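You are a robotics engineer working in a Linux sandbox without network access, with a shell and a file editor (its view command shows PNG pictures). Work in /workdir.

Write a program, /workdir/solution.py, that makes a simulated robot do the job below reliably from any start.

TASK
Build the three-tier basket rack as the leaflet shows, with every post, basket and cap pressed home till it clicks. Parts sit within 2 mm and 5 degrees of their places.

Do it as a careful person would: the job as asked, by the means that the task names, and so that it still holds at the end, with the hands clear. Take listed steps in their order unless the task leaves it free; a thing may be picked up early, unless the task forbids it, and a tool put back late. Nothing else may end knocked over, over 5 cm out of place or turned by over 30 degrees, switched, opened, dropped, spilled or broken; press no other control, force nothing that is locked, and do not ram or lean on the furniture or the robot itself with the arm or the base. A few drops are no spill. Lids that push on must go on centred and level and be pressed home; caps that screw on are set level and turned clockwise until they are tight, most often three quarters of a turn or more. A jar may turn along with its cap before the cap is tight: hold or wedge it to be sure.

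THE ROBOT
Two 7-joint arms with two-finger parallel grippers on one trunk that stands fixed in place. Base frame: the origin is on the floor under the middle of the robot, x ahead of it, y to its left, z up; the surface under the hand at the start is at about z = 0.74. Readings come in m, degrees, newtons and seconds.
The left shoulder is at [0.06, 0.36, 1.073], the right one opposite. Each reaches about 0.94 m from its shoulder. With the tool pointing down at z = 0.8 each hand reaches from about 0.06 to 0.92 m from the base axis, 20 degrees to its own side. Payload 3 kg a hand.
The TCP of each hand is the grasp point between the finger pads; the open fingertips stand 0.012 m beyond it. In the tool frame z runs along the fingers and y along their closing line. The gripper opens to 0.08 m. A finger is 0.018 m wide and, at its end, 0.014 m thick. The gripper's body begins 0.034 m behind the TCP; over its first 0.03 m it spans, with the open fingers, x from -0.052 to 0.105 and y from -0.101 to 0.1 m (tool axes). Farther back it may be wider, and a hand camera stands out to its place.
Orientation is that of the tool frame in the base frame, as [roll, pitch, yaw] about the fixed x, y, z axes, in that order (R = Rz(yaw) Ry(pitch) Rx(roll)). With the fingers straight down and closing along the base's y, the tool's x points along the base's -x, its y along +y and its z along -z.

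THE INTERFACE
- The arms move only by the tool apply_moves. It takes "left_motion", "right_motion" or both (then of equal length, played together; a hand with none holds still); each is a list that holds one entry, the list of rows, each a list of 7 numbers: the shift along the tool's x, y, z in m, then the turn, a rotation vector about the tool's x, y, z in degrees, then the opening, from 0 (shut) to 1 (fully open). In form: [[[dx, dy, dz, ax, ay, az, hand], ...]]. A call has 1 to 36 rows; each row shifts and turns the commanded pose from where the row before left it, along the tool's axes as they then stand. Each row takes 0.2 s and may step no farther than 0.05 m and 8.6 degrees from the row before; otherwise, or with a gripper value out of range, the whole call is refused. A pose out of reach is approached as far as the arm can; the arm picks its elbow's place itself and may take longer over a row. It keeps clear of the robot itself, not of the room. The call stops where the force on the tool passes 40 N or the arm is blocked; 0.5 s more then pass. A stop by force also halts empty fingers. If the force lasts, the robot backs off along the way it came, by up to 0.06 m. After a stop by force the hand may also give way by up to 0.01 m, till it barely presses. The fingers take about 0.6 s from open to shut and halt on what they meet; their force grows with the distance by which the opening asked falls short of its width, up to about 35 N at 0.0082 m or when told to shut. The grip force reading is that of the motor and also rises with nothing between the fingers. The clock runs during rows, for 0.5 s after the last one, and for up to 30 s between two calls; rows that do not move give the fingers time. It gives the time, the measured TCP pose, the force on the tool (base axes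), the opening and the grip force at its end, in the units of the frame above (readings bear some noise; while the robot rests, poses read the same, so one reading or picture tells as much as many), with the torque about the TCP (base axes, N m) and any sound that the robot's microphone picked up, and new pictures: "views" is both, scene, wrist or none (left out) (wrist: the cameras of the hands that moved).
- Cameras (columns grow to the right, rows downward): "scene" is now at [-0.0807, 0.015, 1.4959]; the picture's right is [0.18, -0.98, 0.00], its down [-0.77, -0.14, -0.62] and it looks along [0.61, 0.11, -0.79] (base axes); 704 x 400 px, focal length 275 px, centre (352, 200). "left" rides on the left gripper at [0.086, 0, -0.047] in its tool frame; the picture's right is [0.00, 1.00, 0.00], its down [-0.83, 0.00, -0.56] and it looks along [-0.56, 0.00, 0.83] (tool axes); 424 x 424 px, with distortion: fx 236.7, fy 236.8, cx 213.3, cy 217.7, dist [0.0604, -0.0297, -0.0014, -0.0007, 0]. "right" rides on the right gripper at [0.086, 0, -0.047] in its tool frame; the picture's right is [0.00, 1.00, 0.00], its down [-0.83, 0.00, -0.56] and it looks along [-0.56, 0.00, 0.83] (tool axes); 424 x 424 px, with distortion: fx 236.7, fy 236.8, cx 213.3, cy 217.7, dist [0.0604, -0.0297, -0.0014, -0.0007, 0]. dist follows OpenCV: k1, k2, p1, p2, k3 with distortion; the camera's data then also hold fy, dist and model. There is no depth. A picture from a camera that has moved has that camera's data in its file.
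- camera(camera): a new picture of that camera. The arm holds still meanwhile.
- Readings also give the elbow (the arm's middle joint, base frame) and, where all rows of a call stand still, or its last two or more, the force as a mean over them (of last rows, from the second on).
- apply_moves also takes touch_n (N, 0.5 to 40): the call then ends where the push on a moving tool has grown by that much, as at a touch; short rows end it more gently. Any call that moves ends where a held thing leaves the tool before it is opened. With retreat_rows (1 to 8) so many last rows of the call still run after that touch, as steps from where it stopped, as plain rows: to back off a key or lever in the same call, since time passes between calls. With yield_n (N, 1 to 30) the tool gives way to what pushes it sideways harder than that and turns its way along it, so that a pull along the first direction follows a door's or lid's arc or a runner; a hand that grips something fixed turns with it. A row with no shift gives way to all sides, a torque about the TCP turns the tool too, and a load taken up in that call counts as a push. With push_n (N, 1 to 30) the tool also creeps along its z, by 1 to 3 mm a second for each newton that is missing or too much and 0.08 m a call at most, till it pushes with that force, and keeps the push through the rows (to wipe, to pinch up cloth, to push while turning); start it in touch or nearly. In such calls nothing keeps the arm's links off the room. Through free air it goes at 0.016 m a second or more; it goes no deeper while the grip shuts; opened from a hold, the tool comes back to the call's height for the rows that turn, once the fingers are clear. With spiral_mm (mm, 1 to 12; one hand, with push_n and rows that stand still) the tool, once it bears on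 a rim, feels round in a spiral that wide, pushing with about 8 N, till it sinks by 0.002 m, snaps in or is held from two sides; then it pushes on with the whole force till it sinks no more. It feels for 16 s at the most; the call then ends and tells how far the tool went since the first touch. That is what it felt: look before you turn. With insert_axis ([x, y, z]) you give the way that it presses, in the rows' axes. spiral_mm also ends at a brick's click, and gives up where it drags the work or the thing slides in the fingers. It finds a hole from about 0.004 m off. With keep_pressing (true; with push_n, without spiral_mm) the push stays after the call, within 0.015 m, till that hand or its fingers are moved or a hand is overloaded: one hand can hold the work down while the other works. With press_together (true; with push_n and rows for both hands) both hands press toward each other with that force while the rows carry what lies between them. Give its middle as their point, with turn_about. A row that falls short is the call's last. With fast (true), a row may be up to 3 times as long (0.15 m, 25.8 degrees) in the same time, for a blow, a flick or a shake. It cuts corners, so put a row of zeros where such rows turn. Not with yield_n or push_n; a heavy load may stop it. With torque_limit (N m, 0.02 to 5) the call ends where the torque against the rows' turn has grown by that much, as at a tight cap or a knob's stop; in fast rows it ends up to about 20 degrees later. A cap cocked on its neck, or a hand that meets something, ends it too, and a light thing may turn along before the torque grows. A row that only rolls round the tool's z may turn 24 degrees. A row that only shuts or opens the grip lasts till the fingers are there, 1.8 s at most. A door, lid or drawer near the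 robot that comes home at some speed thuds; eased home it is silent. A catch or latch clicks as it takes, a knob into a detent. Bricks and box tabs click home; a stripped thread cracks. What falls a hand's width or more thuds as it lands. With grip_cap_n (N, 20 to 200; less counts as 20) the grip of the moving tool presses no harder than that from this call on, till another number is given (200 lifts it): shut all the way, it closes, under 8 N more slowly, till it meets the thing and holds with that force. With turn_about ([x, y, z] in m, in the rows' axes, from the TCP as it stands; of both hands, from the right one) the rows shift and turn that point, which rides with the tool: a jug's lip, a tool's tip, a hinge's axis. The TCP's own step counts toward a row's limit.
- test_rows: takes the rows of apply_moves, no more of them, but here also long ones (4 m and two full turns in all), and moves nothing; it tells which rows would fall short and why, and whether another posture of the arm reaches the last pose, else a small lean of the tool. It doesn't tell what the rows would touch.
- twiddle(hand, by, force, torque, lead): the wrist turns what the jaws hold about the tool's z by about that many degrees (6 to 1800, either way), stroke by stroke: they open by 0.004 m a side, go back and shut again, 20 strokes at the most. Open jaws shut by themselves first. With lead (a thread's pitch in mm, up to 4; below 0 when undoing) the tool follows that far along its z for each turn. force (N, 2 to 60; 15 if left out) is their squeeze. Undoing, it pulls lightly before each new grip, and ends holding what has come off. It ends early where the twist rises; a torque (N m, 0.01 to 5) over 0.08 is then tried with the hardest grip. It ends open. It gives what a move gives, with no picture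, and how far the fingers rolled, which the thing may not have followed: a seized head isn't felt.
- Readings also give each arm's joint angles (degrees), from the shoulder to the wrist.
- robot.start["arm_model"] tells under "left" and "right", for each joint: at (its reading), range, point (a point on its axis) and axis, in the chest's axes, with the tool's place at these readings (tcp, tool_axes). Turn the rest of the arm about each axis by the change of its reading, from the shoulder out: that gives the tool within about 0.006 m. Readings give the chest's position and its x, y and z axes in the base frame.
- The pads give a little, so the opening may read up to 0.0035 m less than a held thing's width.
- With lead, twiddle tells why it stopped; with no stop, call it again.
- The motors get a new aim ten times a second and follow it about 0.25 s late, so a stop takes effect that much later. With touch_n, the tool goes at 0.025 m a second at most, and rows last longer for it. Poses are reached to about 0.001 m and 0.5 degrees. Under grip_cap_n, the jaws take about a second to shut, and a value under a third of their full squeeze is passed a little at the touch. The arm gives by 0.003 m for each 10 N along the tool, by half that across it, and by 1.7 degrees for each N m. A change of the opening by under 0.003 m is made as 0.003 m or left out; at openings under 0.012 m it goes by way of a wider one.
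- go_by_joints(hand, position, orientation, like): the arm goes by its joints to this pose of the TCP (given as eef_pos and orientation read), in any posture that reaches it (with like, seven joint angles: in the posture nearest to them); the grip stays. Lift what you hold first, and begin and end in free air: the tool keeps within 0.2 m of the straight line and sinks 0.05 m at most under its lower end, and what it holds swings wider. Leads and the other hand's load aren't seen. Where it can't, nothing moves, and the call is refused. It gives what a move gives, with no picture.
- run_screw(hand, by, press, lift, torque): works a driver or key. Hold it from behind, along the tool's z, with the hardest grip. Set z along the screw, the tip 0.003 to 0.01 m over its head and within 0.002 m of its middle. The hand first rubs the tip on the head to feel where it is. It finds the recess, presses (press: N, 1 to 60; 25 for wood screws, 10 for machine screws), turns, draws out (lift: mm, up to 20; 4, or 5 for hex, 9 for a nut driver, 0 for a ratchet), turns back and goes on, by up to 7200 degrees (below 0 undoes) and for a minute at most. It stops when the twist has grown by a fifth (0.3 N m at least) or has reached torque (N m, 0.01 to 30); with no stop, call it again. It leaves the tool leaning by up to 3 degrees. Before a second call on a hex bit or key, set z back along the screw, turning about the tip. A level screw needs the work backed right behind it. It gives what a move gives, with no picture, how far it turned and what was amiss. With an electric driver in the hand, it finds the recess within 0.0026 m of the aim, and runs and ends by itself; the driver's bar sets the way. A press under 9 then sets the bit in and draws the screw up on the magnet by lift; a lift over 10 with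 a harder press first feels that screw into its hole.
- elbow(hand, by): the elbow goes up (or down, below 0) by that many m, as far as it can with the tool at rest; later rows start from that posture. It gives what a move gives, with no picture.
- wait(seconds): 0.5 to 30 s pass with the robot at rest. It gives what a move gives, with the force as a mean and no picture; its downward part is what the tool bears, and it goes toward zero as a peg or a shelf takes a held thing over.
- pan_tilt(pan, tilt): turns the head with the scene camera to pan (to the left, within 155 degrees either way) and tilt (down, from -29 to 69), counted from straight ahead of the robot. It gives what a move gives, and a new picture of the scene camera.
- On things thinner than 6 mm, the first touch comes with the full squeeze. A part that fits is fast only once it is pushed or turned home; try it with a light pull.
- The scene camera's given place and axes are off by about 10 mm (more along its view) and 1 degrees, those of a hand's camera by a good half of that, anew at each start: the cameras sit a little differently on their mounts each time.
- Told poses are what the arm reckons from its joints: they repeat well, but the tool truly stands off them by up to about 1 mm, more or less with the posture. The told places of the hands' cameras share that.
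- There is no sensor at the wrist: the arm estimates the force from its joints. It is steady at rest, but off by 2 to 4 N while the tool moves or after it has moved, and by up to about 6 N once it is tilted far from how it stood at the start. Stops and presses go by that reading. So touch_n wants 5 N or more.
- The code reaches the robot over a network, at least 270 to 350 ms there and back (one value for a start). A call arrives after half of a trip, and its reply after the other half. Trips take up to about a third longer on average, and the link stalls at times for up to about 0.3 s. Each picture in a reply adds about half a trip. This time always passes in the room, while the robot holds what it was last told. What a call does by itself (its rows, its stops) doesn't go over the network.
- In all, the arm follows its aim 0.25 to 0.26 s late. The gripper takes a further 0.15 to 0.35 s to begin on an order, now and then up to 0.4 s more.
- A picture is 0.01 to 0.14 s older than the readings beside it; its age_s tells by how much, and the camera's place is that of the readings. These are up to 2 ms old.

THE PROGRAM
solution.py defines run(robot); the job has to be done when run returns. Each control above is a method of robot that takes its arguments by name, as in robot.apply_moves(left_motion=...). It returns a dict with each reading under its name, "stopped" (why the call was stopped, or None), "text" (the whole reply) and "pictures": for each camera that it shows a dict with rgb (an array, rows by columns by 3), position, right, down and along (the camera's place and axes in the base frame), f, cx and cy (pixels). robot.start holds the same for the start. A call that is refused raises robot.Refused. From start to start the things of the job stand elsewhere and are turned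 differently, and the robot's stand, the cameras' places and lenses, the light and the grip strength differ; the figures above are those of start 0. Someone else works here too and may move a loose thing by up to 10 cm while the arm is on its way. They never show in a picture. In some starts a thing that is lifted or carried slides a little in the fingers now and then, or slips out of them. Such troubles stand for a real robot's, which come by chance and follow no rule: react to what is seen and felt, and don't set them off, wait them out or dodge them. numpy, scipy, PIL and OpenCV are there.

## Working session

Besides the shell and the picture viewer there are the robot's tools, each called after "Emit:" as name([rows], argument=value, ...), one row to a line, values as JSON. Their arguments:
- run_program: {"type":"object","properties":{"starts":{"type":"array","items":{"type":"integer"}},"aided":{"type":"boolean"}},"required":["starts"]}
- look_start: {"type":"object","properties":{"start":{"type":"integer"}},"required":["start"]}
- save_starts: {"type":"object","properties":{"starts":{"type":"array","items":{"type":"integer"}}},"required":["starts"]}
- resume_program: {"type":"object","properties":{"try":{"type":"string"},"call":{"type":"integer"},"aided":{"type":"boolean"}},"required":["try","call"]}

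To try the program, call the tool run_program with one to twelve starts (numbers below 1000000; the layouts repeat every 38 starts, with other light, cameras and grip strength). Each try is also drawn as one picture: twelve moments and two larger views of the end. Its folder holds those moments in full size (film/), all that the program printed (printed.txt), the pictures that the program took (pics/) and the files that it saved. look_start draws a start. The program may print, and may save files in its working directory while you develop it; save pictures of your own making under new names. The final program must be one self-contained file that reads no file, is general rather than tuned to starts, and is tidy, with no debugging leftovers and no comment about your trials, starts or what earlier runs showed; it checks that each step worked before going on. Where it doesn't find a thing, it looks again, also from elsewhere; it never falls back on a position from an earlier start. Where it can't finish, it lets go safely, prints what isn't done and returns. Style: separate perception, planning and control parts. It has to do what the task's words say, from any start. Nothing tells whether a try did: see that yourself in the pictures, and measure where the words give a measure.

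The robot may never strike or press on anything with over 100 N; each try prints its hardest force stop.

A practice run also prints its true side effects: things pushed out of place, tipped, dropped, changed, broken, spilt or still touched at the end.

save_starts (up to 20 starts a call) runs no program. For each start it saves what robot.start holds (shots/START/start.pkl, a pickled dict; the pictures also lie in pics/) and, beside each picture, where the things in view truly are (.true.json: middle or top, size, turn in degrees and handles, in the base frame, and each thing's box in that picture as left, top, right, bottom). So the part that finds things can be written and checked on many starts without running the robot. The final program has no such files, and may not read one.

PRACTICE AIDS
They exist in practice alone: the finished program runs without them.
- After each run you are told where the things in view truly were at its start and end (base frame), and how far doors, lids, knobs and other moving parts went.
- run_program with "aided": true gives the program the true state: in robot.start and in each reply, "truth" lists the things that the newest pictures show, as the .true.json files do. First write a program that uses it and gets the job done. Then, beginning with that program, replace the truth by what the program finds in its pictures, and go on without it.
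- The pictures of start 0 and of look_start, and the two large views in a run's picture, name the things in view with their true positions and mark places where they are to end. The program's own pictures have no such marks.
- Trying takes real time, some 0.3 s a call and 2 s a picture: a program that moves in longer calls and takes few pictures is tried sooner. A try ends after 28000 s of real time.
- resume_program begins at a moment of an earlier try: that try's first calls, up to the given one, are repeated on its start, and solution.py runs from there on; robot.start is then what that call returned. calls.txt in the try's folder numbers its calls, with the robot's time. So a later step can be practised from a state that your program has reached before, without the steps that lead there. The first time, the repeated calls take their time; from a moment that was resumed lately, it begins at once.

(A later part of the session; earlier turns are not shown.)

Emit:
run_program(starts=[229,230,231,233,236,237,238,240,243,245,246,248])

```text
start 229: the program ran to its end; ended at 878 s after 537 calls; force stops 0; side effects: none; picture: runs/044_start229/film.png
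truly, at the start (base frame, m): footed blue basket middle [0.552, 0.014, 0.767], turned -162.0 degrees; white basket divider middle [0.432, 0.295, 0.774], turned -87.0 degrees; white basket divider middle [0.43, -0.301, 0.774], turned -89.0 degrees; pink basket middle [0.662, 0.264, 0.772], turned -165.0 degrees; yellow basket middle [0.661, -0.255, 0.772], turned -158.0 degrees; grey post middle [0.484, 0.388, 0.793], turned 93.0 degrees; grey post middle [0.488, 0.328, 0.793], turned 93.0 degrees; grey post middle [0.492, 0.269, 0.793], turned 93.0 degrees; grey post middle [0.495, 0.209, 0.793], turned 93.0 degrees; grey post middle [0.486, -0.211, 0.793], turned 91.0 degrees; grey post middle [0.487, -0.271, 0.793], turned 91.0 degrees; grey post middle [0.488, -0.331, 0.793], turned 91.0 degrees; grey post middle [0.489, -0.391, 0.793], turned 91.0 degrees; grey dome cap middle [0.573, 0.379, 0.761], turned 91.0 degrees; grey dome cap middle [0.6, 0.436, 0.761], turned 152.0 degrees; grey dome cap middle [0.47, -0.125, 0.752], turned -91.0 degrees
truly, at the end (base frame, m): footed blue basket middle [0.646, 0.001, 0.767], turned 89.0 degrees; white basket divider middle [0.648, 0.035, 0.952], turned 0.0 degrees; pink basket middle [0.646, 0.001, 0.859], turned 89.0 degrees; yellow basket middle [0.646, 0.001, 0.947], turned -91.0 degrees; grey post middle [0.586, 0.106, 0.914], turned 72.0 degrees; grey post middle [0.586, 0.106, 0.826], turned 102.0 degrees; grey post middle [0.71, 0.105, 0.914], turned 72.0 degrees; grey post middle [0.707, -0.103, 0.826], turned 140.0 degrees; grey post middle [0.583, -0.102, 0.914], turned 112.0 degrees; grey post middle [0.707, -0.103, 0.914], turned 155.0 degrees; grey post middle [0.583, -0.102, 0.826], turned 156.0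 degrees; grey dome cap middle [0.71, 0.105, 0.972], turned 70.0 degrees; grey dome cap middle [0.586, 0.106, 0.972], turned 130.0 degrees; grey dome cap middle [0.583, -0.102, 0.972], turned -72.0 degrees; grey dome cap middle [0.707, -0.103, 0.972], turned -108.0 degrees; yellow basket board middle [0.542, -0.3, 0.751], turned -89.0 degrees
The rack is built.

start 230: the program ran to its end; ended at 1706 s after 1142 calls; force stops 0; side effects: none; picture: runs/044_start230/film.png
truly, at the start (base frame, m): footed blue basket middle [0.631, 0.067, 0.767], turned 98.0 degrees; white basket divider middle [0.417, 0.363, 0.774], turned -89.0 degrees; white basket divider middle [0.444, -0.239, 0.774], turned -95.0 degrees; pink basket middle [0.631, 0.358, 0.772], turned 8.0 degrees; yellow basket middle [0.641, -0.249, 0.772], turned -106.0 degrees; grey post middle [0.474, 0.455, 0.793], turned 91.0 degrees; grey post middle [0.475, 0.395, 0.793], turned 91.0 degrees; grey post middle [0.476, 0.335, 0.793], turned 91.0 degrees; grey post middle [0.477, 0.275, 0.793], turned 91.0 degrees; grey post middle [0.509, -0.154, 0.793], turned 85.0 degrees; grey post middle [0.504, -0.214, 0.793], turned 85.0 degrees; grey post middle [0.499, -0.274, 0.793], turned 85.0 degrees; grey post middle [0.494, -0.334, 0.793], turned 85.0 degrees; grey dome cap middle [0.563, 0.488, 0.761], turned -100.0 degrees; grey dome cap middle [0.436, 0.275, 0.761], turned 38.0 degrees; grey dome cap middle [0.412, 0.01, 0.752], turned 20.0 degrees
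truly, at the end (base frame, m): footed blue basket middle [0.655, 0.064, 0.767], turned 89.0 degrees; white basket divider middle [0.655, 0.098, 0.952], turned -1.0 degrees; pink basket middle [0.655, 0.064, 0.859], turned 89.0 degrees; yellow basket middle [0.655, 0.064, 0.947], turned -91.0 degrees; grey post middle [0.595, 0.169, 0.826], turned 115.0 degrees; grey post middle [0.719, 0.166, 0.914], turned 70.0 degrees; grey post middle [0.595, 0.169, 0.914], turned 109.0 degrees; grey post middle [0.714, -0.042, 0.826], turned 74.0 degrees; grey post middle [0.59, -0.039, 0.914], turned 103.0 degrees; grey post middle [0.714, -0.042, 0.914], turned 73.0 degrees; grey post middle [0.59, -0.039, 0.826], turned 74.0 degrees; grey dome cap middle [0.719, 0.166, 0.972], turned -123.0 degrees; grey dome cap middle [0.595, 0.169, 0.972], turned 32.0 degrees; grey dome cap middle [0.59, -0.039, 0.972], turned -12.0 degrees; pink basket board middle [0.531, 0.366, 0.751], turned -89.0 degrees; yellow basket board middle [0.557, -0.249, 0.751], turned -95.0 degrees
Trying again: the post slipped out of the fingers.
Trying again: no post was found.
Trying again: the cap slipped out of the fingers.
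Trying again: the cap does not go into its socket.
The rack is built.

start 231: the program ran to its end; ended at 953 s after 568 calls; force stops 0; side effects: none; picture: runs/044_start231/film.png
truly, at the start (base frame, m): footed blue basket middle [0.628, 0.102, 0.767], turned -128.0 degrees; white basket divider middle [0.43, 0.401, 0.774], turned -89.0 degrees; white basket divider middle [0.451, -0.203, 0.774], turned -95.0 degrees; pink basket middle [0.667, 0.437, 0.772], turned 29.0 degrees; yellow basket middle [0.669, -0.201, 0.772], turned 162.0 degrees; grey post middle [0.487, 0.492, 0.793], turned 91.0 degrees; grey post middle [0.488, 0.432, 0.793], turned 91.0 degrees; grey post middle [0.489, 0.372, 0.793], turned 91.0 degrees; grey post middle [0.49, 0.312, 0.793], turned 91.0 degrees; grey post middle [0.518, -0.119, 0.793], turned 85.0 degrees; grey post middle [0.512, -0.178, 0.793], turned 85.0 degrees; grey post middle [0.506, -0.238, 0.793], turned 85.0 degrees; grey post middle [0.501, -0.298, 0.793], turned 85.0 degrees; grey dome cap middle [0.402, 0.555, 0.752], turned -13.0 degrees; grey dome cap middle [0.416, 0.278, 0.761], turned 132.0 degrees; grey dome cap middle [0.453, 0.089, 0.752], turned -161.0 degrees
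truly, at the end (base frame, m): footed blue basket middle [0.621, 0.105, 0.767], turned 88.0 degrees; white basket divider middle [0.621, 0.139, 0.952], turned -2.0 degrees; white basket divider middle [0.621, 0.071, 0.952], turned 178.0 degrees; pink basket middle [0.621, 0.105, 0.859], turned -92.0 degrees; yellow basket middle [0.621, 0.105, 0.947], turned -92.0 degrees; grey post middle [0.563, 0.211, 0.826], turned 114.0 degrees; grey post middle [0.563, 0.211, 0.914], turned 68.0 degrees; grey post middle [0.687, 0.207, 0.914], turned 114.0 degrees; grey post middle [0.679, -0.001, 0.826], turned 73.0 degrees; grey post middle [0.555, 0.003, 0.914], turned 103.0 degrees; grey post middle [0.679, -0.001, 0.914], turned 72.0 degrees; grey post middle [0.555, 0.003, 0.826], turned 73.0 degrees; grey dome cap middle [0.687, 0.207, 0.972], turned -5.0 degrees; grey dome cap middle [0.563, 0.211, 0.972], turned 51.0 degrees; grey dome cap middle [0.679, -0.001, 0.972], turned -144.0 degrees; grey dome cap middle [0.555, 0.003, 0.972], turned 56.0 degrees
The rack is built.

start 233: the program ran to its end; ended at 1011 s after 669 calls; force stops 0; side effects: none; picture: runs/044_start233/film.png
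truly, at the start (base frame, m): footed blue basket middle [0.736, 0.105, 0.767], turned 4.0 degrees; white basket divider middle [0.521, 0.358, 0.774], turned -85.0 degrees; white basket divider middle [0.534, -0.26, 0.774], turned -90.0 degrees; pink basket middle [0.766, 0.369, 0.772], turned -160.0 degrees; yellow basket middle [0.755, -0.245, 0.772], turned -38.0 degrees; grey post middle [0.571, 0.452, 0.793], turned 95.0 degrees; grey post middle [0.576, 0.393, 0.793], turned 95.0 degrees; grey post middle [0.581, 0.333, 0.793], turned 95.0 degrees; grey post middle [0.586, 0.273, 0.793], turned 95.0 degrees; grey post middle [0.593, -0.17, 0.793], turned 90.0 degrees; grey post middle [0.592, -0.23, 0.793], turned 90.0 degrees; grey post middle [0.592, -0.29, 0.793], turned 90.0 degrees; grey post middle [0.592, -0.35, 0.793], turned 90.0 degrees; grey dome cap middle [0.49, 0.394, 0.761], turned 81.0 degrees; grey dome cap middle [0.576, 0.493, 0.761], turned -144.0 degrees; grey dome cap middle [0.511, -0.109, 0.752], turned -71.0 degrees
truly, at the end (base frame, m): footed blue basket middle [0.672, 0.045, 0.767], turned -90.0 degrees; white basket divider middle [0.673, 0.079, 0.952], turned 0.0 degrees; white basket divider middle [0.672, 0.011, 0.952], turned 180.0 degrees; pink basket middle [0.672, 0.045, 0.859], turned 90.0 degrees; yellow basket middle [0.672, 0.045, 0.947], turned -91.0 degrees; grey post middle [0.611, 0.15, 0.914], turned 80.0 degrees; grey post middle [0.735, 0.149, 0.914], turned 104.0 degrees; grey post middle [0.611, 0.15, 0.826], turned 104.0 degrees; grey post middle [0.733, -0.059, 0.826], turned 154.0 degrees; grey post middle [0.609, -0.058, 0.914], turned 109.0 degrees; grey post middle [0.733, -0.059, 0.914], turned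 154.0 degrees; grey post middle [0.609, -0.058, 0.826], turned 154.0 degrees; grey dome cap middle [0.611, 0.15, 0.972], turned 60.0 degrees; grey dome cap middle [0.735, 0.149, 0.972], turned -90.0 degrees; grey dome cap middle [0.733, -0.059, 0.972], turned -111.0 degrees; grey dome cap middle [0.609, -0.058, 0.972], turned -99.0 degrees
Trying again: the cap slipped out of the fingers.
Trying again: the cap slipped out of the fingers.
The rack is built.

start 236: the program ran to its end; ended at 1336 s after 879 calls; force stops 0; side effects: none; picture: runs/044_start236/film.png
truly, at the start (base frame, m): footed blue basket middle [0.678, -0.066, 0.767], turned -22.0 degrees; white basket divider middle [0.509, 0.257, 0.774], turned -98.0 degrees; white basket divider middle [0.466, -0.36, 0.774], turned -87.0 degrees; pink basket middle [0.691, 0.203, 0.772], turned 85.0 degrees; yellow basket middle [0.715, -0.398, 0.772], turned 166.0 degrees; grey post middle [0.579, 0.338, 0.793], turned 82.0 degrees; grey post middle [0.57, 0.278, 0.793], turned 82.0 degrees; grey post middle [0.562, 0.219, 0.793], turned 82.0 degrees; grey post middle [0.553, 0.16, 0.793], turned 82.0 degrees; grey post middle [0.519, -0.267, 0.793], turned 93.0 degrees; grey post middle [0.522, -0.327, 0.793], turned 93.0 degrees; grey post middle [0.525, -0.386, 0.793], turned 93.0 degrees; grey post middle [0.528, -0.446, 0.793], turned 93.0 degrees; grey dome cap middle [0.432, 0.255, 0.752], turned 148.0 degrees; grey dome cap middle [0.471, 0.193, 0.761], turned -76.0 degrees; grey dome cap middle [0.509, -0.077, 0.752], turned 117.0 degrees
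truly, at the end (base frame, m): footed blue basket middle [0.638, -0.063, 0.767], turned -91.0 degrees; white basket divider middle [0.64, -0.029, 0.952], turned -1.0 degrees; white basket divider middle [0.637, -0.098, 0.952], turned 179.0 degrees; pink basket middle [0.638, -0.063, 0.859], turned 89.0 degrees; yellow basket middle [0.638, -0.063, 0.947], turned 89.0 degrees; grey post middle [0.579, 0.042, 0.914], turned 60.0 degrees; grey post middle [0.702, 0.039, 0.914], turned 31.0 degrees; grey post middle [0.578, 0.042, 0.826], turned 31.0 degrees; grey post middle [0.698, -0.169, 0.826], turned 142.0 degrees; grey post middle [0.574, -0.166, 0.826], turned 157.0 degrees; grey post middle [0.574, -0.166, 0.914], turned 112.0 degrees; grey post middle [0.698, -0.169, 0.914], turned 142.0 degrees; grey dome cap middle [0.702, 0.039, 0.972], turned 142.0 degrees; grey dome cap middle [0.579, 0.042, 0.972], turned -98.0 degrees; grey dome cap middle [0.698, -0.169, 0.972], turned -164.0 degrees; grey dome cap middle [0.574, -0.166, 0.972], turned 44.0 degrees
Trying again: the right arm met something on its way.
Trying again: the right arm met something on its way.
Trying again: the right arm met something on its way.
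Trying again: the right arm met something on its way.
Trying again: the right arm met something on its way.
Trying again: the right arm met something on its way.
The rack is built.

start 237: the program ran to its end; ended at 899 s after 541 calls; force stops 0; side effects: none; picture: runs/044_start237/film.png
truly, at the start (base frame, m): footed blue basket middle [0.693, -0.01, 0.767], turned -86.0 degrees; white basket divider middle [0.527, 0.309, 0.774], turned -99.0 degrees; white basket divider middle [0.532, -0.305, 0.774], turned -90.0 degrees; pink basket middle [0.748, 0.302, 0.772], turned -74.0 degrees; yellow basket middle [0.789, -0.312, 0.772], turned -167.0 degrees; grey post middle [0.598, 0.389, 0.793], turned 81.0 degrees; grey post middle [0.589, 0.33, 0.793], turned 81.0 degrees; grey post middle [0.58, 0.27, 0.793], turned 81.0 degrees; grey post middle [0.571, 0.211, 0.793], turned 81.0 degrees; grey post middle [0.59, -0.215, 0.793], turned 90.0 degrees; grey post middle [0.59, -0.275, 0.793], turned 90.0 degrees; grey post middle [0.59, -0.335, 0.793], turned 90.0 degrees; grey post middle [0.59, -0.395, 0.793], turned 90.0 degrees; grey dome cap middle [0.597, 0.422, 0.761], turned 77.0 degrees; grey dome cap middle [0.496, 0.178, 0.761], turned 66.0 degrees; grey dome cap middle [0.513, -0.04, 0.752], turned -41.0 degrees
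truly, at the end (base frame, m): footed blue basket middle [0.693, -0.008, 0.767], turned -92.0 degrees; white basket divider middle [0.693, 0.026, 0.952], turned -1.0 degrees; white basket divider middle [0.692, -0.042, 0.952], turned 179.0 degrees; pink basket middle [0.693, -0.008, 0.859], turned -92.0 degrees; yellow basket middle [0.693, -0.008, 0.947], turned -92.0 degrees; grey post middle [0.634, 0.098, 0.914], turned 59.0 degrees; grey post middle [0.634, 0.098, 0.826], turned 29.0 degrees; grey post middle [0.758, 0.094, 0.914], turned 60.0 degrees; grey post middle [0.751, -0.114, 0.826], turned 153.0 degrees; grey post middle [0.628, -0.11, 0.914], turned 108.0 degrees; grey post middle [0.751, -0.114, 0.914], turned 153.0 degrees; grey post middle [0.628, -0.11, 0.826], turned 154.0 degrees; grey dome cap middle [0.634, 0.098, 0.972], turned 160.0 degrees; grey dome cap middle [0.758, 0.094, 0.972], turned -1.0 degrees; grey dome cap middle [0.751, -0.114, 0.972], turned -22.0 degrees; grey dome cap middle [0.628, -0.11, 0.972], turned -24.0 degrees
The rack is built.

start 238: the program ran to its end; ended at 979 s after 626 calls; force stops 0; side effects: none; picture: runs/044_start238/film.png
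truly, at the start (base frame, m): footed blue basket middle [0.588, -0.028, 0.767], turned 11.0 degrees; white basket divider middle [0.482, 0.305, 0.774], turned -90.0 degrees; white basket divider middle [0.492, -0.317, 0.774], turned -91.0 degrees; pink basket middle [0.746, 0.334, 0.771], turned 77.0 degrees; yellow basket middle [0.746, -0.31, 0.772], turned -103.0 degrees; grey post middle [0.54, 0.395, 0.793], turned 90.0 degrees; grey post middle [0.54, 0.335, 0.793], turned 90.0 degrees; grey post middle [0.54, 0.275, 0.793], turned 90.0 degrees; grey post middle [0.54, 0.215, 0.793], turned 90.0 degrees; grey post middle [0.551, -0.228, 0.793], turned 89.0 degrees; grey post middle [0.55, -0.288, 0.793], turned 89.0 degrees; grey post middle [0.55, -0.348, 0.793], turned 89.0 degrees; grey post middle [0.549, -0.408, 0.793], turned 89.0 degrees; grey dome cap middle [0.507, 0.171, 0.761], turned -152.0 degrees; grey dome cap middle [0.438, 0.193, 0.752], turned 169.0 degrees; grey dome cap middle [0.475, -0.199, 0.761], turned 109.0 degrees
truly, at the end (base frame, m): footed blue basket middle [0.66, -0.006, 0.767], turned 90.0 degrees; white basket divider middle [0.661, 0.028, 0.952], turned 0.0 degrees; white basket divider middle [0.66, -0.04, 0.952], turned 180.0 degrees; pink basket middle [0.66, -0.006, 0.859], turned -90.0 degrees; yellow basket middle [0.66, -0.006, 0.947], turned 90.0 degrees; grey post middle [0.598, 0.098, 0.914], turned 70.0 degrees; grey post middle [0.598, 0.098, 0.826], turned 114.0 degrees; grey post middle [0.722, 0.097, 0.914], turned 70.0 degrees; grey post middle [0.721, -0.111, 0.826], turned 154.0 degrees; grey post middle [0.597, -0.11, 0.914], turned 108.0 degrees; grey post middle [0.721, -0.111, 0.914], turned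 154.0 degrees; grey post middle [0.597, -0.11, 0.826], turned 109.0 degrees; grey dome cap middle [0.598, 0.098, 0.972], turned -158.0 degrees; grey dome cap middle [0.722, 0.097, 0.972], turned 103.0 degrees; grey dome cap middle [0.597, -0.11, 0.972], turned 143.0 degrees; grey dome cap middle [0.721, -0.111, 0.972], turned -42.0 degrees
Trying again: the yellow basket slipped out of the fingers.
The rack is built.

start 240: the program ran to its end; ended at 915 s after 566 calls; force stops 0; side effects: none; picture: runs/044_start240/film.png
truly, at the start (base frame, m): footed blue basket middle [0.527, 0.063, 0.767], turned -20.0 degrees; white basket divider middle [0.443, 0.345, 0.774], turned -89.0 degrees; white basket divider middle [0.448, -0.231, 0.774], turned -85.0 degrees; pink basket middle [0.66, 0.346, 0.772], turned -19.0 degrees; yellow basket middle [0.683, -0.263, 0.772], turned -176.0 degrees; grey post middle [0.5, 0.436, 0.793], turned 91.0 degrees; grey post middle [0.501, 0.376, 0.793], turned 91.0 degrees; grey post middle [0.502, 0.316, 0.793], turned 91.0 degrees; grey post middle [0.502, 0.256, 0.793], turned 91.0 degrees; grey post middle [0.498, -0.136, 0.793], turned 95.0 degrees; grey post middle [0.503, -0.196, 0.793], turned 95.0 degrees; grey post middle [0.508, -0.256, 0.793], turned 95.0 degrees; grey post middle [0.513, -0.316, 0.793], turned 95.0 degrees; grey dome cap middle [0.387, 0.272, 0.752], turned -89.0 degrees; grey dome cap middle [0.388, 0.353, 0.752], turned -107.0 degrees; grey dome cap middle [0.463, -0.127, 0.761], turned 95.0 degrees
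truly, at the end (base frame, m): footed blue basket middle [0.638, 0.053, 0.767], turned 91.0 degrees; white basket divider middle [0.638, 0.087, 0.952], turned 1.0 degrees; pink basket middle [0.638, 0.053, 0.859], turned -89.0 degrees; yellow basket middle [0.638, 0.053, 0.947], turned 91.0 degrees; grey post middle [0.575, 0.156, 0.826], turned 117.0 degrees; grey post middle [0.575, 0.156, 0.914], turned 72.0 degrees; grey post middle [0.699, 0.158, 0.914], turned 117.0 degrees; grey post middle [0.702, -0.05, 0.826], turned 145.0 degrees; grey post middle [0.578, -0.052, 0.826], turned 145.0 degrees; grey post middle [0.578, -0.052, 0.914], turned 117.0 degrees; grey post middle [0.702, -0.05, 0.914], turned 146.0 degrees; grey dome cap middle [0.699, 0.158, 0.972], turned -123.0 degrees; grey dome cap middle [0.575, 0.156, 0.972], turned 174.0 degrees; grey dome cap middle [0.702, -0.05, 0.972], turned 116.0 degrees; grey dome cap middle [0.578, -0.052, 0.972], turned -119.0 degrees; dish cloth middle [0.516, 0.694, 0.74], its own corners [[0.388, 0.824, 0.741], [0.384, 0.575, 0.741], [0.636, 0.568, 0.741], [0.641, 0.818, 0.741]], 100% lying open
The rack is built.

start 243: the program ran to its end; ended at 862 s after 542 calls; force stops 0; side effects: none; picture: runs/044_start243/film.png
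truly, at the start (base frame, m): footed blue basket middle [0.654, 0.1, 0.767], turned 179.0 degrees; white basket divider middle [0.53, 0.361, 0.774], turned -86.0 degrees; white basket divider middle [0.545, -0.264, 0.774], turned -90.0 degrees; pink basket middle [0.737, 0.376, 0.772], turned -90.0 degrees; yellow basket middle [0.805, -0.295, 0.772], turned 157.0 degrees; grey post middle [0.582, 0.455, 0.793], turned 94.0 degrees; grey post middle [0.586, 0.395, 0.793], turned 94.0 degrees; grey post middle [0.59, 0.335, 0.793], turned 94.0 degrees; grey post middle [0.595, 0.275, 0.793], turned 94.0 degrees; grey post middle [0.603, -0.174, 0.793], turned 90.0 degrees; grey post middle [0.603, -0.234, 0.793], turned 90.0 degrees; grey post middle [0.603, -0.294, 0.793], turned 90.0 degrees; grey post middle [0.604, -0.354, 0.793], turned 90.0 degrees; grey dome cap middle [0.516, 0.492, 0.761], turned -92.0 degrees; grey dome cap middle [0.509, 0.28, 0.761], turned -170.0 degrees; grey dome cap middle [0.552, -0.02, 0.752], turned -7.0 degrees
truly, at the end (base frame, m): footed blue basket middle [0.672, 0.041, 0.767], turned 88.0 degrees; white basket divider middle [0.674, 0.075, 0.952], turned -2.0 degrees; pink basket middle [0.672, 0.041, 0.859], turned -92.0 degrees; yellow basket middle [0.672, 0.041, 0.947], turned 88.0 degrees; grey post middle [0.614, 0.147, 0.914], turned 72.0 degrees; grey post middle [0.614, 0.147, 0.826], turned 102.0 degrees; grey post middle [0.738, 0.143, 0.914], turned 72.0 degrees; grey post middle [0.731, -0.065, 0.826], turned 153.0 degrees; grey post middle [0.607, -0.06, 0.914], turned 109.0 degrees; grey post middle [0.73, -0.065, 0.914], turned 153.0 degrees; grey post middle [0.607, -0.061, 0.826], turned 153.0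 degrees; grey dome cap middle [0.738, 0.143, 0.972], turned -54.0 degrees; grey dome cap middle [0.614, 0.147, 0.972], turned 168.0 degrees; grey dome cap middle [0.731, -0.065, 0.972], turned 70.0 degrees; grey dome cap middle [0.607, -0.061, 0.972], turned -57.0 degrees
The rack is built.

start 245: the program ran to its end; ended at 1318 s after 923 calls; force stops 0; side effects: none; picture: runs/044_start245/film.png
truly, at the start (base frame, m): footed blue basket middle [0.566, 0.01, 0.767], turned 3.0 degrees; white basket divider middle [0.492, 0.325, 0.774], turned -94.0 degrees; white basket divider middle [0.482, -0.305, 0.774], turned -90.0 degrees; pink basket middle [0.732, 0.256, 0.772], turned -21.0 degrees; yellow basket middle [0.747, -0.314, 0.771], turned -3.0 degrees; grey post middle [0.557, 0.41, 0.793], turned 86.0 degrees; grey post middle [0.552, 0.351, 0.793], turned 86.0 degrees; grey post middle [0.548, 0.291, 0.793], turned 86.0 degrees; grey post middle [0.543, 0.231, 0.793], turned 86.0 degrees; grey post middle [0.54, -0.215, 0.793], turned 90.0 degrees; grey post middle [0.54, -0.275, 0.793], turned 90.0 degrees; grey post middle [0.54, -0.335, 0.793], turned 90.0 degrees; grey post middle [0.54, -0.395, 0.793], turned 90.0 degrees; grey dome cap middle [0.437, 0.263, 0.752], turned -114.0 degrees; grey dome cap middle [0.486, 0.155, 0.752], turned 122.0 degrees; grey dome cap middle [0.521, -0.156, 0.752], turned -8.0 degrees
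truly, at the end (base frame, m): footed blue basket middle [0.663, 0.013, 0.767], turned 91.0 degrees; white basket divider middle [0.492, 0.325, 0.774], turned -94.0 degrees; white basket divider middle [0.482, -0.305, 0.774], turned -90.0 degrees; pink basket middle [0.663, 0.013, 0.859], turned -89.0 degrees; yellow basket middle [0.663, 0.013, 0.947], turned 91.0 degrees; grey post middle [0.6, 0.116, 0.826], turned 36.0 degrees; grey post middle [0.6, 0.116, 0.914], turned 66.0 degrees; grey post middle [0.727, -0.089, 0.826], turned 156.0 degrees; grey post middle [0.603, -0.092, 0.914], turned 111.0 degrees; grey post middle [0.727, -0.089, 0.914], turned 156.0 degrees; grey post middle [0.603, -0.092, 0.826], turned 156.0 degrees; grey dome cap middle [0.6, 0.116, 0.972], turned 168.0 degrees; grey dome cap middle [0.724, 0.118, 0.972], turned 133.0 degrees; grey dome cap middle [0.727, -0.089, 0.972], turned 43.0 degrees; grey dome cap middle [0.64, -0.502, 0.751], turned 178.0 degrees; yellow basket board middle [0.595, -0.305, 0.751], turned -90.0 degrees
Trying again: the cap is not where it was.
Trying again: the cap is not where it was.
Trying again: the cap is not where it was.
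Trying again: the cap is not where it was.
Trying again: the cap is not where it was.
Trying again: the cap is not where it was.
Trying again: the cap is not where it was.
Trying again: the cap is not where it was.
Not done: cap, divider, divider.

start 246: the program ran to its end; ended at 855 s after 529 calls; force stops 0; side effects: none; picture: runs/044_start246/film.png
truly, at the start (base frame, m): footed blue basket middle [0.675, -0.009, 0.767], turned -7.0 degrees; white basket divider middle [0.478, 0.296, 0.774], turned -90.0 degrees; white basket divider middle [0.475, -0.293, 0.774], turned -93.0 degrees; pink basket middle [0.727, 0.309, 0.772], turned 59.0 degrees; yellow basket middle [0.72, -0.244, 0.772], turned -28.0 degrees; grey post middle [0.535, 0.387, 0.793], turned 90.0 degrees; grey post middle [0.535, 0.327, 0.793], turned 90.0 degrees; grey post middle [0.536, 0.267, 0.793], turned 90.0 degrees; grey post middle [0.536, 0.207, 0.793], turned 90.0 degrees; grey post middle [0.537, -0.206, 0.793], turned 87.0 degrees; grey post middle [0.534, -0.266, 0.793], turned 87.0 degrees; grey post middle [0.531, -0.326, 0.793], turned 87.0 degrees; grey post middle [0.528, -0.386, 0.793], turned 87.0 degrees; grey dome cap middle [0.522, 0.452, 0.752], turned 60.0 degrees; grey dome cap middle [0.497, 0.208, 0.761], turned -139.0 degrees; grey dome cap middle [0.494, -0.068, 0.752], turned 72.0 degrees
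truly, at the end (base frame, m): footed blue basket middle [0.673, 0.016, 0.767], turned 89.0 degrees; white basket divider middle [0.674, 0.051, 0.952], turned -1.0 degrees; pink basket middle [0.673, 0.016, 0.859], turned -91.0 degrees; yellow basket middle [0.673, 0.016, 0.947], turned 89.0 degrees; grey post middle [0.613, 0.122, 0.914], turned 69.0 degrees; grey post middle [0.737, 0.119, 0.914], turned 115.0 degrees; grey post middle [0.613, 0.122, 0.826], turned 114.0 degrees; grey post middle [0.732, -0.089, 0.826], turned 60.0 degrees; grey post middle [0.609, -0.086, 0.914], turned 106.0 degrees; grey post middle [0.732, -0.089, 0.914], turned 76.0 degrees; grey post middle [0.608, -0.086, 0.826], turned 76.0 degrees; grey dome cap middle [0.737, 0.119, 0.972], turned 24.0 degrees; grey dome cap middle [0.613, 0.122, 0.972], turned -160.0 degrees; grey dome cap middle [0.733, -0.089, 0.972], turned 90.0 degrees; grey dome cap middle [0.609, -0.086, 0.972], turned 94.0 degrees; yellow basket board middle [0.588, -0.299, 0.751], turned -93.0 degrees
The rack is built.

start 248: the program ran to its end; ended at 1086 s after 681 calls; force stops 0; side effects: none; picture: runs/044_start248/film.png
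truly, at the start (base frame, m): footed blue basket middle [0.778, -0.002, 0.767], turned 99.0 degrees; white basket divider middle [0.605, 0.299, 0.774], turned -90.0 degrees; white basket divider middle [0.571, -0.297, 0.774], turned -93.0 degrees; pink basket middle [0.837, 0.295, 0.772], turned -98.0 degrees; yellow basket middle [0.808, -0.321, 0.772], turned -51.0 degrees; grey post middle [0.663, 0.389, 0.793], turned 90.0 degrees; grey post middle [0.663, 0.329, 0.793], turned 90.0 degrees; grey post middle [0.663, 0.269, 0.793], turned 90.0 degrees; grey post middle [0.664, 0.209, 0.793], turned 90.0 degrees; grey post middle [0.635, -0.21, 0.793], turned 87.0 degrees; grey post middle [0.631, -0.27, 0.793], turned 87.0 degrees; grey post middle [0.628, -0.33, 0.793], turned 87.0 degrees; grey post middle [0.624, -0.39, 0.793], turned 87.0 degrees; grey dome cap middle [0.588, 0.426, 0.761], turned 11.0 degrees; grey dome cap middle [0.637, 0.17, 0.761], turned 32.0 degrees; grey dome cap middle [0.537, -0.104, 0.752], turned 55.0 degrees
truly, at the end (base frame, m): footed blue basket middle [0.675, 0.004, 0.767], turned 88.0 degrees; white basket divider middle [0.677, 0.038, 0.952], turned -2.0 degrees; white basket divider middle [0.675, -0.03, 0.952], turned 178.0 degrees; pink basket middle [0.675, 0.004, 0.859], turned -92.0 degrees; yellow basket middle [0.675, 0.004, 0.947], turned -92.0 degrees; grey post middle [0.616, 0.11, 0.914], turned 68.0 degrees; grey post middle [0.74, 0.106, 0.914], turned 114.0 degrees; grey post middle [0.616, 0.11, 0.826], turned 114.0 degrees; grey post middle [0.733, -0.102, 0.826], turned 74.0 degrees; grey post middle [0.609, -0.098, 0.914], turned 105.0 degrees; grey post middle [0.733, -0.102, 0.914], turned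 75.0 degrees; grey post middle [0.609, -0.098, 0.826], turned 74.0 degrees; grey dome cap middle [0.74, 0.106, 0.972], turned 34.0 degrees; grey dome cap middle [0.616, 0.11, 0.972], turned 167.0 degrees; grey dome cap middle [0.733, -0.102, 0.972], turned 73.0 degrees; grey dome cap middle [0.609, -0.098, 0.972], turned 140.0 degrees
Trying again: the cap slipped out of the fingers.
The rack is built.
```

```bash
cd /workdir/runs; grep -v "poke\|press\|heard\|grip \|  off \|elbow\|SHORT" 044_start245/log.txt | awk '$1>600' | cut -c1-190 | head -60; grep -n "survey\|spot\|stock" 044_start245/log.txt | head -24 | cut -c1-170
```

```text
  603 fit yellow right
  610    peek 0.111 0.156 0.03 [-0.155 -0.003  0.158]
  610    held (6.8 67.1 45.0 | -177.8 9.7 -0.2)
  610    rack (662.7 16.9 838.1 | 0.0 0.0 91.0)
  636    rack (663.5 16.3 928.5 | 0.0 0.0 -88.5)
  646 pick cap (480.5 -15.5 739.8 | 0.1 -0.0 30.2)
  646    grasp right fit -0.06 [0. 0. 0.] 0.197
  651    follow cap 0.84 (480.0 -15.1 739.8 | 0.1 -0.2 30.2)
  651    locate cap (480.5 -15.5 739.8 | 0.1 -0.0 30.2) -> (480.0 -15.1 739.8 | 0.1 -0.2 30.2)
  659 fit cap right
  665    slide -1.0
  665    held 1.0 (0.1 0.0 24.4 | 180.0 0.0 180.0) -> (-2.1 1.4 24.4 | -179.9 0.2 -180.0)
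  665    rack (663.0 16.3 926.7 | 0.0 0.0 -88.5)
  693 pick cap (486.2 156.2 741.0 | -0.2 -0.2 0.0)
  693    grasp left fit 0.11 [-30.   0.   0.] 0.212
  705    follow cap 0.93 (486.6 156.1 741.0 | -0.0 -0.3 0.0)
  705    locate cap (486.2 156.2 741.0 | -0.2 -0.2 0.0) -> (486.6 156.1 741.0 | -0.0 -0.3 0.0)
  713 fit cap left
  719    slide 1.0
  719    held 0.97 (-0.6 0.0 22.9 | 180.0 0.3 180.0) -> (-1.1 1.3 22.9 | -180.0 0.3 -180.0)
  719    rack (665.5 13.7 926.5 | 0.0 0.0 -88.4)
  732 pick cap (437.7 264.0 741.0 | 0.0 -0.0 -0.0)
  732    grasp left set down 14.3 [  0. -18.   0.] 0.095
  738    follow cap 0.87 (437.5 264.1 741.0 | 0.1 -0.0 -0.0)
  738    locate cap (437.7 264.0 741.0 | 0.0 -0.0 -0.0) -> (437.5 264.1 741.0 | 0.1 -0.0 -0.0)
  746    slide 2.0
  746    held 0.76 (7.7 0.0 22.9 | 180.0 -18.0 180.0) -> (7.5 0.8 22.9 | 180.0 -18.0 -180.0)
  746 put aside left (675.0 330.0 748.8 | -0.0 -0.0 -60.0) [-60. -18.   0.]
  760    down at (1.1 -0.2 -1.5 | 0.1 -0.1 0.0)
  764 pick cap (674.1 331.2 748.9 | -0.1 -0.1 -60.0)
  764    grasp left fit 0.07 [0. 0. 0.] 0.17
  769    follow cap 0.85 (674.5 332.2 748.9 | 0.2 -0.1 -60.0)
  769    locate cap (674.1 331.2 748.9 | -0.1 -0.1 -60.0) -> (674.5 332.2 748.9 | 0.2 -0.1 -60.0)
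  777 fit cap left
  783    slide 1.0
  783    held 0.98 (-0.5 0.0 23.0 | 180.0 0.3 180.0) -> (-1.9 1.8 23.0 | -179.9 0.4 -180.0)
  783    rack (665.3 14.1 925.0 | 0.0 0.0 -88.9)
  818    slide 1.0
  818    held 0.98 (-1.9 1.8 22.5 | -179.9 0.4 -180.0) -> (-1.5 1.4 22.5 | -179.9 0.3 -180.0)
  818    rack (665.3 13.9 925.4 | 0.0 0.0 -88.9)
  831 pick cap (639.7 -512.6 751.1 | -87.7 -9.8 0.2)
  831    grasp right set down 19.0 [91.  0.  0.] 0.186
  844    follow cap 0.25 (639.1 -506.6 751.3 | -87.7 -9.8 0.3)
  844    locate cap (639.7 -512.6 751.1 | -87.7 -9.8 0.2) -> False
  844 TROUBLE the cap is not where it was
  885    posts [0.03, 0.05, 0.13, 0.1, 0.16, 0.12, 0.05, 0.05, 0.16]
  885    spots [0.95, 0.4, 0.36, 0.36, 0.33, 0.32, 0.32]
  885 survey {'post': 0, 'cap': 0, 'divider': 2, 'blue': 0, 'pink': 0, 'yellow': 0} table 0.7398 edge 0.399
  900    cap fits [(0.92, 1, 0.7403), (0.61, 0, 0.74), (1.29, 1, 0.7389), (0.97, 179, 0.7646), (1.88, 92, 0.7519), (1.85, 79, 0.75), (1.92, 87, 0.7512), (1.49, 134, 0.7603), (1.48, 135, 0.76
  900    spot [ 0.639 -0.501  0.74 ] ('cap', '(639.7 -512.4 751.2 | -87.0 -9.8 1.0)')
  900 stock {'post': 0, 'cap': 1, 'divider': 2, 'blue': 0, 'pink': 0, 'yellow': 0}
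  900 pick cap (639.7 -512.4 751.2 | -87.0 -9.8 1.0)
  900    grasp right set down 19.0 [92.  0.  0.] 0.186
  907    follow cap 0.37 (639.6 -506.4 751.1 | -87.0 -9.8 1.0)
  907    locate cap (639.7 -512.4 751.2 | -87.0 -9.8 1.0) -> False
  907 TROUBLE the cap is not where it was
  953    posts [0.05, 0.04, 0.05, 0.11, 0.07, 0.08, 0.1, 0.11, 0.3, 0.17, 0.13, 0.22]
  953    spots [0.99, 0.42, 0.41, 0.4, 0.37, 0.32, 0.32]
  953 survey {'post': 0, 'cap': 0, 'divider': 2, 'blue': 0, 'pink': 0, 'yellow': 0} table 0.7398 edge 0.399
  966    cap fits [(0.85, 1, 0.7405), (0.63, 0, 0.7398), (1.29, 1, 0.7388), (1.0, 179, 0.7647), (1.77, 78, 0.7493), (1.87, 92, 0.7514), (1.87, 86, 0.7505), (1.48, 135, 0.7598), (1.43, 133, 0
5:   91    spots [0.99, 0.99, 0.99, 0.98, 0.4, 0.38, 0.37, 0.34]
6:   91 survey {'post': 8, 'cap': 0, 'divider': 2, 'blue': 1, 'pink': 1, 'yellow': 1} table 0.7398 edge 0.399
8:  116    spot [0.435 0.264 0.74 ] ('cap', '(437.7 264.0 741.0 | 0.0 -0.0 -0.0)')
11:  125    spot [0.486 0.153 0.74 ] ('cap', '(486.2 156.2 741.0 | -0.2 -0.2 0.0)')
15:  143    spot [ 0.522 -0.153  0.74 ] ('cap', '(520.7 -155.2 741.1 | -0.7 0.0 -0.0)')
17:  152    spot [ 0.639 -0.501  0.74 ] ('cap', '(639.7 -512.6 751.1 | -87.7 -9.8 0.2)')
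18:  152 stock {'post': 8, 'cap': 4, 'divider': 2, 'blue': 1, 'pink': 1, 'yellow': 1}
238:  885    spots [0.95, 0.4, 0.36, 0.36, 0.33, 0.32, 0.32]
239:  885 survey {'post': 0, 'cap': 0, 'divider': 2, 'blue': 0, 'pink': 0, 'yellow': 0} table 0.7398 edge 0.399
241:  900    spot [ 0.639 -0.501  0.74 ] ('cap', '(639.7 -512.4 751.2 | -87.0 -9.8 1.0)')
242:  900 stock {'post': 0, 'cap': 1, 'divider': 2, 'blue': 0, 'pink': 0, 'yellow': 0}
251:  953    spots [0.99, 0.42, 0.41, 0.4, 0.37, 0.32, 0.32]
252:  953 survey {'post': 0, 'cap': 0, 'divider': 2, 'blue': 0, 'pink': 0, 'yellow': 0} table 0.7398 edge 0.399
254:  966    spot [ 0.639 -0.501  0.74 ] ('cap', '(640.0 -512.6 750.5 | -86.3 -9.7 1.2)')
255:  966 stock {'post': 0, 'cap': 1, 'divider': 2, 'blue': 0, 'pink': 0, 'yellow': 0}
265: 1019    spots [0.97, 0.47, 0.41, 0.41, 0.38, 0.34, 0.3]
266: 1019 survey {'post': 0, 'cap': 0, 'divider': 2, 'blue': 0, 'pink': 0, 'yellow': 0} table 0.7398 edge 0.399
268: 1032    spot [ 0.639 -0.501  0.74 ] ('cap', '(640.1 -512.5 751.0 | -87.2 -9.8 1.0)')
269: 1032 stock {'post': 0, 'cap': 1, 'divider': 2, 'blue': 0, 'pink': 0, 'yellow': 0}
278: 1084    spots [0.97, 0.38, 0.36, 0.36, 0.35, 0.34, 0.33]
279: 1084 survey {'post': 0, 'cap': 0, 'divider': 2, 'blue': 0, 'pink': 0, 'yellow': 0} table 0.7398 edge 0.399
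282: 1100    spot [ 0.639 -0.501  0.74 ] ('cap', '(639.7 -512.5 751.2 | -87.5 -9.8 0.3)')
283: 1100 stock {'post': 0, 'cap': 1, 'divider': 2, 'blue': 0, 'pink': 0, 'yellow': 0}
291: 1150    spots [0.98, 0.45, 0.42, 0.41, 0.34, 0.34, 0.34]
```

```bash
cd /workdir/runs; grep -B7 -A3 "TROUBLE" 044_start236/log.txt | cut -c1-220 | head -70
```

```text
  792    down at (0.3 0.2 0.4 | -0.0 -0.0 0.1)
  806    cap fits [(0.76, 0, 0.748), (0.63, 1, 0.7485), (0.91, 1, 0.7486), (0.9, 179, 0.7726), (1.65, 67, 0.7559), (1.61, 68, 0.7562), (1.31, 84, 0.7598), (1.29, 127, 0.7691), (1.2, 135, 0.7686)]
  806    spot [ 0.645 -0.39   0.749] ('cap', '(627.9 -400.9 755.9 | -55.8 46.4 -28.5)')
  806 pick cap (627.9 -400.9 755.9 | -55.8 46.4 -28.5)
  806    grasp right set down 10.73 [35. 44.  0.] 0.064
  811    STOP stopped in row 11 (right hand): the arm was blocked (forearm on something outside); the commanded pose is now the measured one (683.6 -362.1 863.1 | -179.8 -43.7 -144.8) 0.0363
  811    TEXT ['the right forearm leant on something, up to 24 N', 'stops so far: 1']
  811 TROUBLE the right arm met something on its way
  813    TEXT ['the right forearm leant on something, up to 7 N', 'stops so far: 1']
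  817    TEXT ['stops so far: 1']
  818    TEXT ['stops so far: 1']
--
  866    cap fits [(0.82, 0, 0.7481), (0.61, 0, 0.7487), (0.92, 0, 0.7488), (0.96, 179, 0.7722), (1.69, 66, 0.7557), (1.68, 68, 0.756), (1.32, 93, 0.7615), (1.21, 131, 0.7694), (1.23, 126, 0.7678)]
  866    spot [ 0.639 -0.396  0.749] ('cap', '(627.9 -400.7 755.7 | -54.6 45.9 -27.4)')
  866 stock {'post': 0, 'cap': 1, 'divider': 2, 'blue': 0, 'pink': 0, 'yellow': 0}
  866 pick cap (627.9 -400.7 755.7 | -54.6 45.9 -27.4)
  866    grasp right set down 10.73 [36. 44.  0.] 0.065
  871    STOP stopped in row 12 (right hand): the arm was blocked (forearm on something outside); the commanded pose is now the measured one (683.0 -360.3 834.4 | 179.7 -43.8 -144.3) 0.036
  871    TEXT ['the right forearm leant on something, up to 21 N', 'stops so far: 2']
  871 TROUBLE the right arm met something on its way
  873    TEXT ['stops so far: 2']
  877    TEXT ['stops so far: 2']
  877    off 0 2.4 0.2 (420.0 -509.5 1119.5 | 180.0 0.0 180.0) [-22.0, -30.1, -0.2, 141.1, -0.1, 69.0, -21.9]
--
  921    cap fits [(0.82, 0, 0.7483), (0.63, 0, 0.7487), (0.99, 0, 0.7485), (0.97, 180, 0.7725), (1.66, 66, 0.7556), (1.66, 67, 0.756), (1.3, 92, 0.7611), (1.15, 130, 0.7694), (1.14, 127, 0.7685)]
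  921    spot [ 0.639 -0.396  0.749] ('cap', '(627.8 -400.8 755.6 | -54.1 45.5 -26.6)')
  921 stock {'post': 0, 'cap': 1, 'divider': 2, 'blue': 0, 'pink': 0, 'yellow': 0}
  921 pick cap (627.8 -400.8 755.6 | -54.1 45.5 -26.6)
  921    grasp right set down 10.73 [36. 44.  0.] 0.066
  926    STOP stopped in row 12 (right hand): the arm was blocked (forearm on something outside); the commanded pose is now the measured one (682.4 -360.9 831.2 | -179.9 -43.7 -144.1) 0.036
  926    TEXT ['the right forearm leant on something, up to 23 N', 'stops so far: 3']
  926 TROUBLE the right arm met something on its way
  928    TEXT ['the right forearm leant on something, up to 7 N', 'stops so far: 3']
  932    TEXT ['stops so far: 3']
  933    TEXT ['stops so far: 3']
--
  978    cap fits [(0.75, 0, 0.7484), (0.63, 0, 0.7485), (0.84, 0, 0.7486), (0.93, 179, 0.7721), (1.65, 67, 0.7557), (1.54, 69, 0.7566), (1.35, 94, 0.762), (1.19, 130, 0.7692), (1.16, 128, 0.7687)]
  978    spot [ 0.639 -0.396  0.749] ('cap', '(628.2 -401.0 755.7 | -55.8 45.9 -27.4)')
  978 stock {'post': 0, 'cap': 1, 'divider': 2, 'blue': 0, 'pink': 0, 'yellow': 0}
  978 pick cap (628.2 -401.0 755.7 | -55.8 45.9 -27.4)
  978    grasp right set down 10.73 [37. 44.  0.] 0.066
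  982    STOP stopped in row 12 (right hand): the arm was blocked (forearm on something outside); the commanded pose is now the measured one (682.4 -360.7 835.2 | 179.9 -44.0 -143.6) 0.0356
  982    TEXT ['the right forearm leant on something, up to 20 N', 'stops so far: 4']
  982 TROUBLE the right arm met something on its way
  984    TEXT ['the right forearm leant on something, up to 6 N', 'stops so far: 4']
  988    TEXT ['stops so far: 4']
  989    TEXT ['stops so far: 4']
--
 1036    cap fits [(0.79, 0, 0.7483), (0.61, 1, 0.7483), (1.01, 0, 0.7486), (0.95, 179, 0.7723), (1.66, 66, 0.7557), (1.61, 67, 0.7561), (1.27, 92, 0.7614), (1.17, 132, 0.7694), (1.16, 134, 0.7684)]
 1036    spot [ 0.639 -0.396  0.749] ('cap', '(627.8 -400.6 755.7 | -54.8 45.8 -27.2)')
 1036 stock {'post': 0, 'cap': 1, 'divider': 2, 'blue': 0, 'pink': 0, 'yellow': 0}
 1036 pick cap (627.8 -400.6 755.7 | -54.8 45.8 -27.2)
 1036    grasp right set down 10.73 [36. 44. -0.] 0.066
 1040    STOP stopped in row 12 (right hand): the arm was blocked (forearm on something outside); the commanded pose is now the measured one (682.0 -360.2 836.7 | 179.9 -43.6 -144.0) 0.036
 1040    TEXT ['the right forearm leant on something, up to 25 N', 'stops so far: 5']
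 1040 TROUBLE the right arm met something on its way
 1042    TEXT ['the right forearm leant on something, up to 5 N', 'stops so far: 5']
 1046    TEXT ['stops so far: 5']
 1046    off 0 2.3 0.2 (420.0 -509.5 1119.5 | 180.0 0.0 180.0) [-17.5, -30.1, -4.1, 141.0, -2.1, 69.2, -20.2]
--
 1091    cap fits [(0.71, 0, 0.7485), (0.62, 1, 0.7485), (0.88, 1, 0.7486), (0.94, 179, 0.7725), (1.69, 67, 0.7559), (1.61, 68, 0.7563), (1.27, 94, 0.7618), (1.14, 130, 0.7694), (1.21, 134, 0.7682)]
 1091    spot [ 0.639 -0.393  0.749] ('cap', '(627.7 -400.6 755.9 | -55.4 46.2 -28.1)')
 1091 stock {'post': 0, 'cap': 1, 'divider': 2, 'blue': 0, 'pink': 0, 'yellow': 0}
 1091 pick cap (627.7 -400.6 755.9 | -55.4 46.2 -28.1)
 1091    grasp right set down 10.73 [35. 44. -0.] 0.065
 1095    STOP stopped in row 12 (right hand): the arm was blocked (forearm on something outside); the commanded pose is now the measured one (682.3 -361.6 828.8 | 179.4 -43.7 -144.5) 0.036
 1095    TEXT ['the right forearm leant on something, up to 19 N', 'stops so far: 6']
 1095 TROUBLE the right arm met something on its way
 1098    TEXT ['stops so far: 6']
 1101    TEXT ['stops so far: 6']
```

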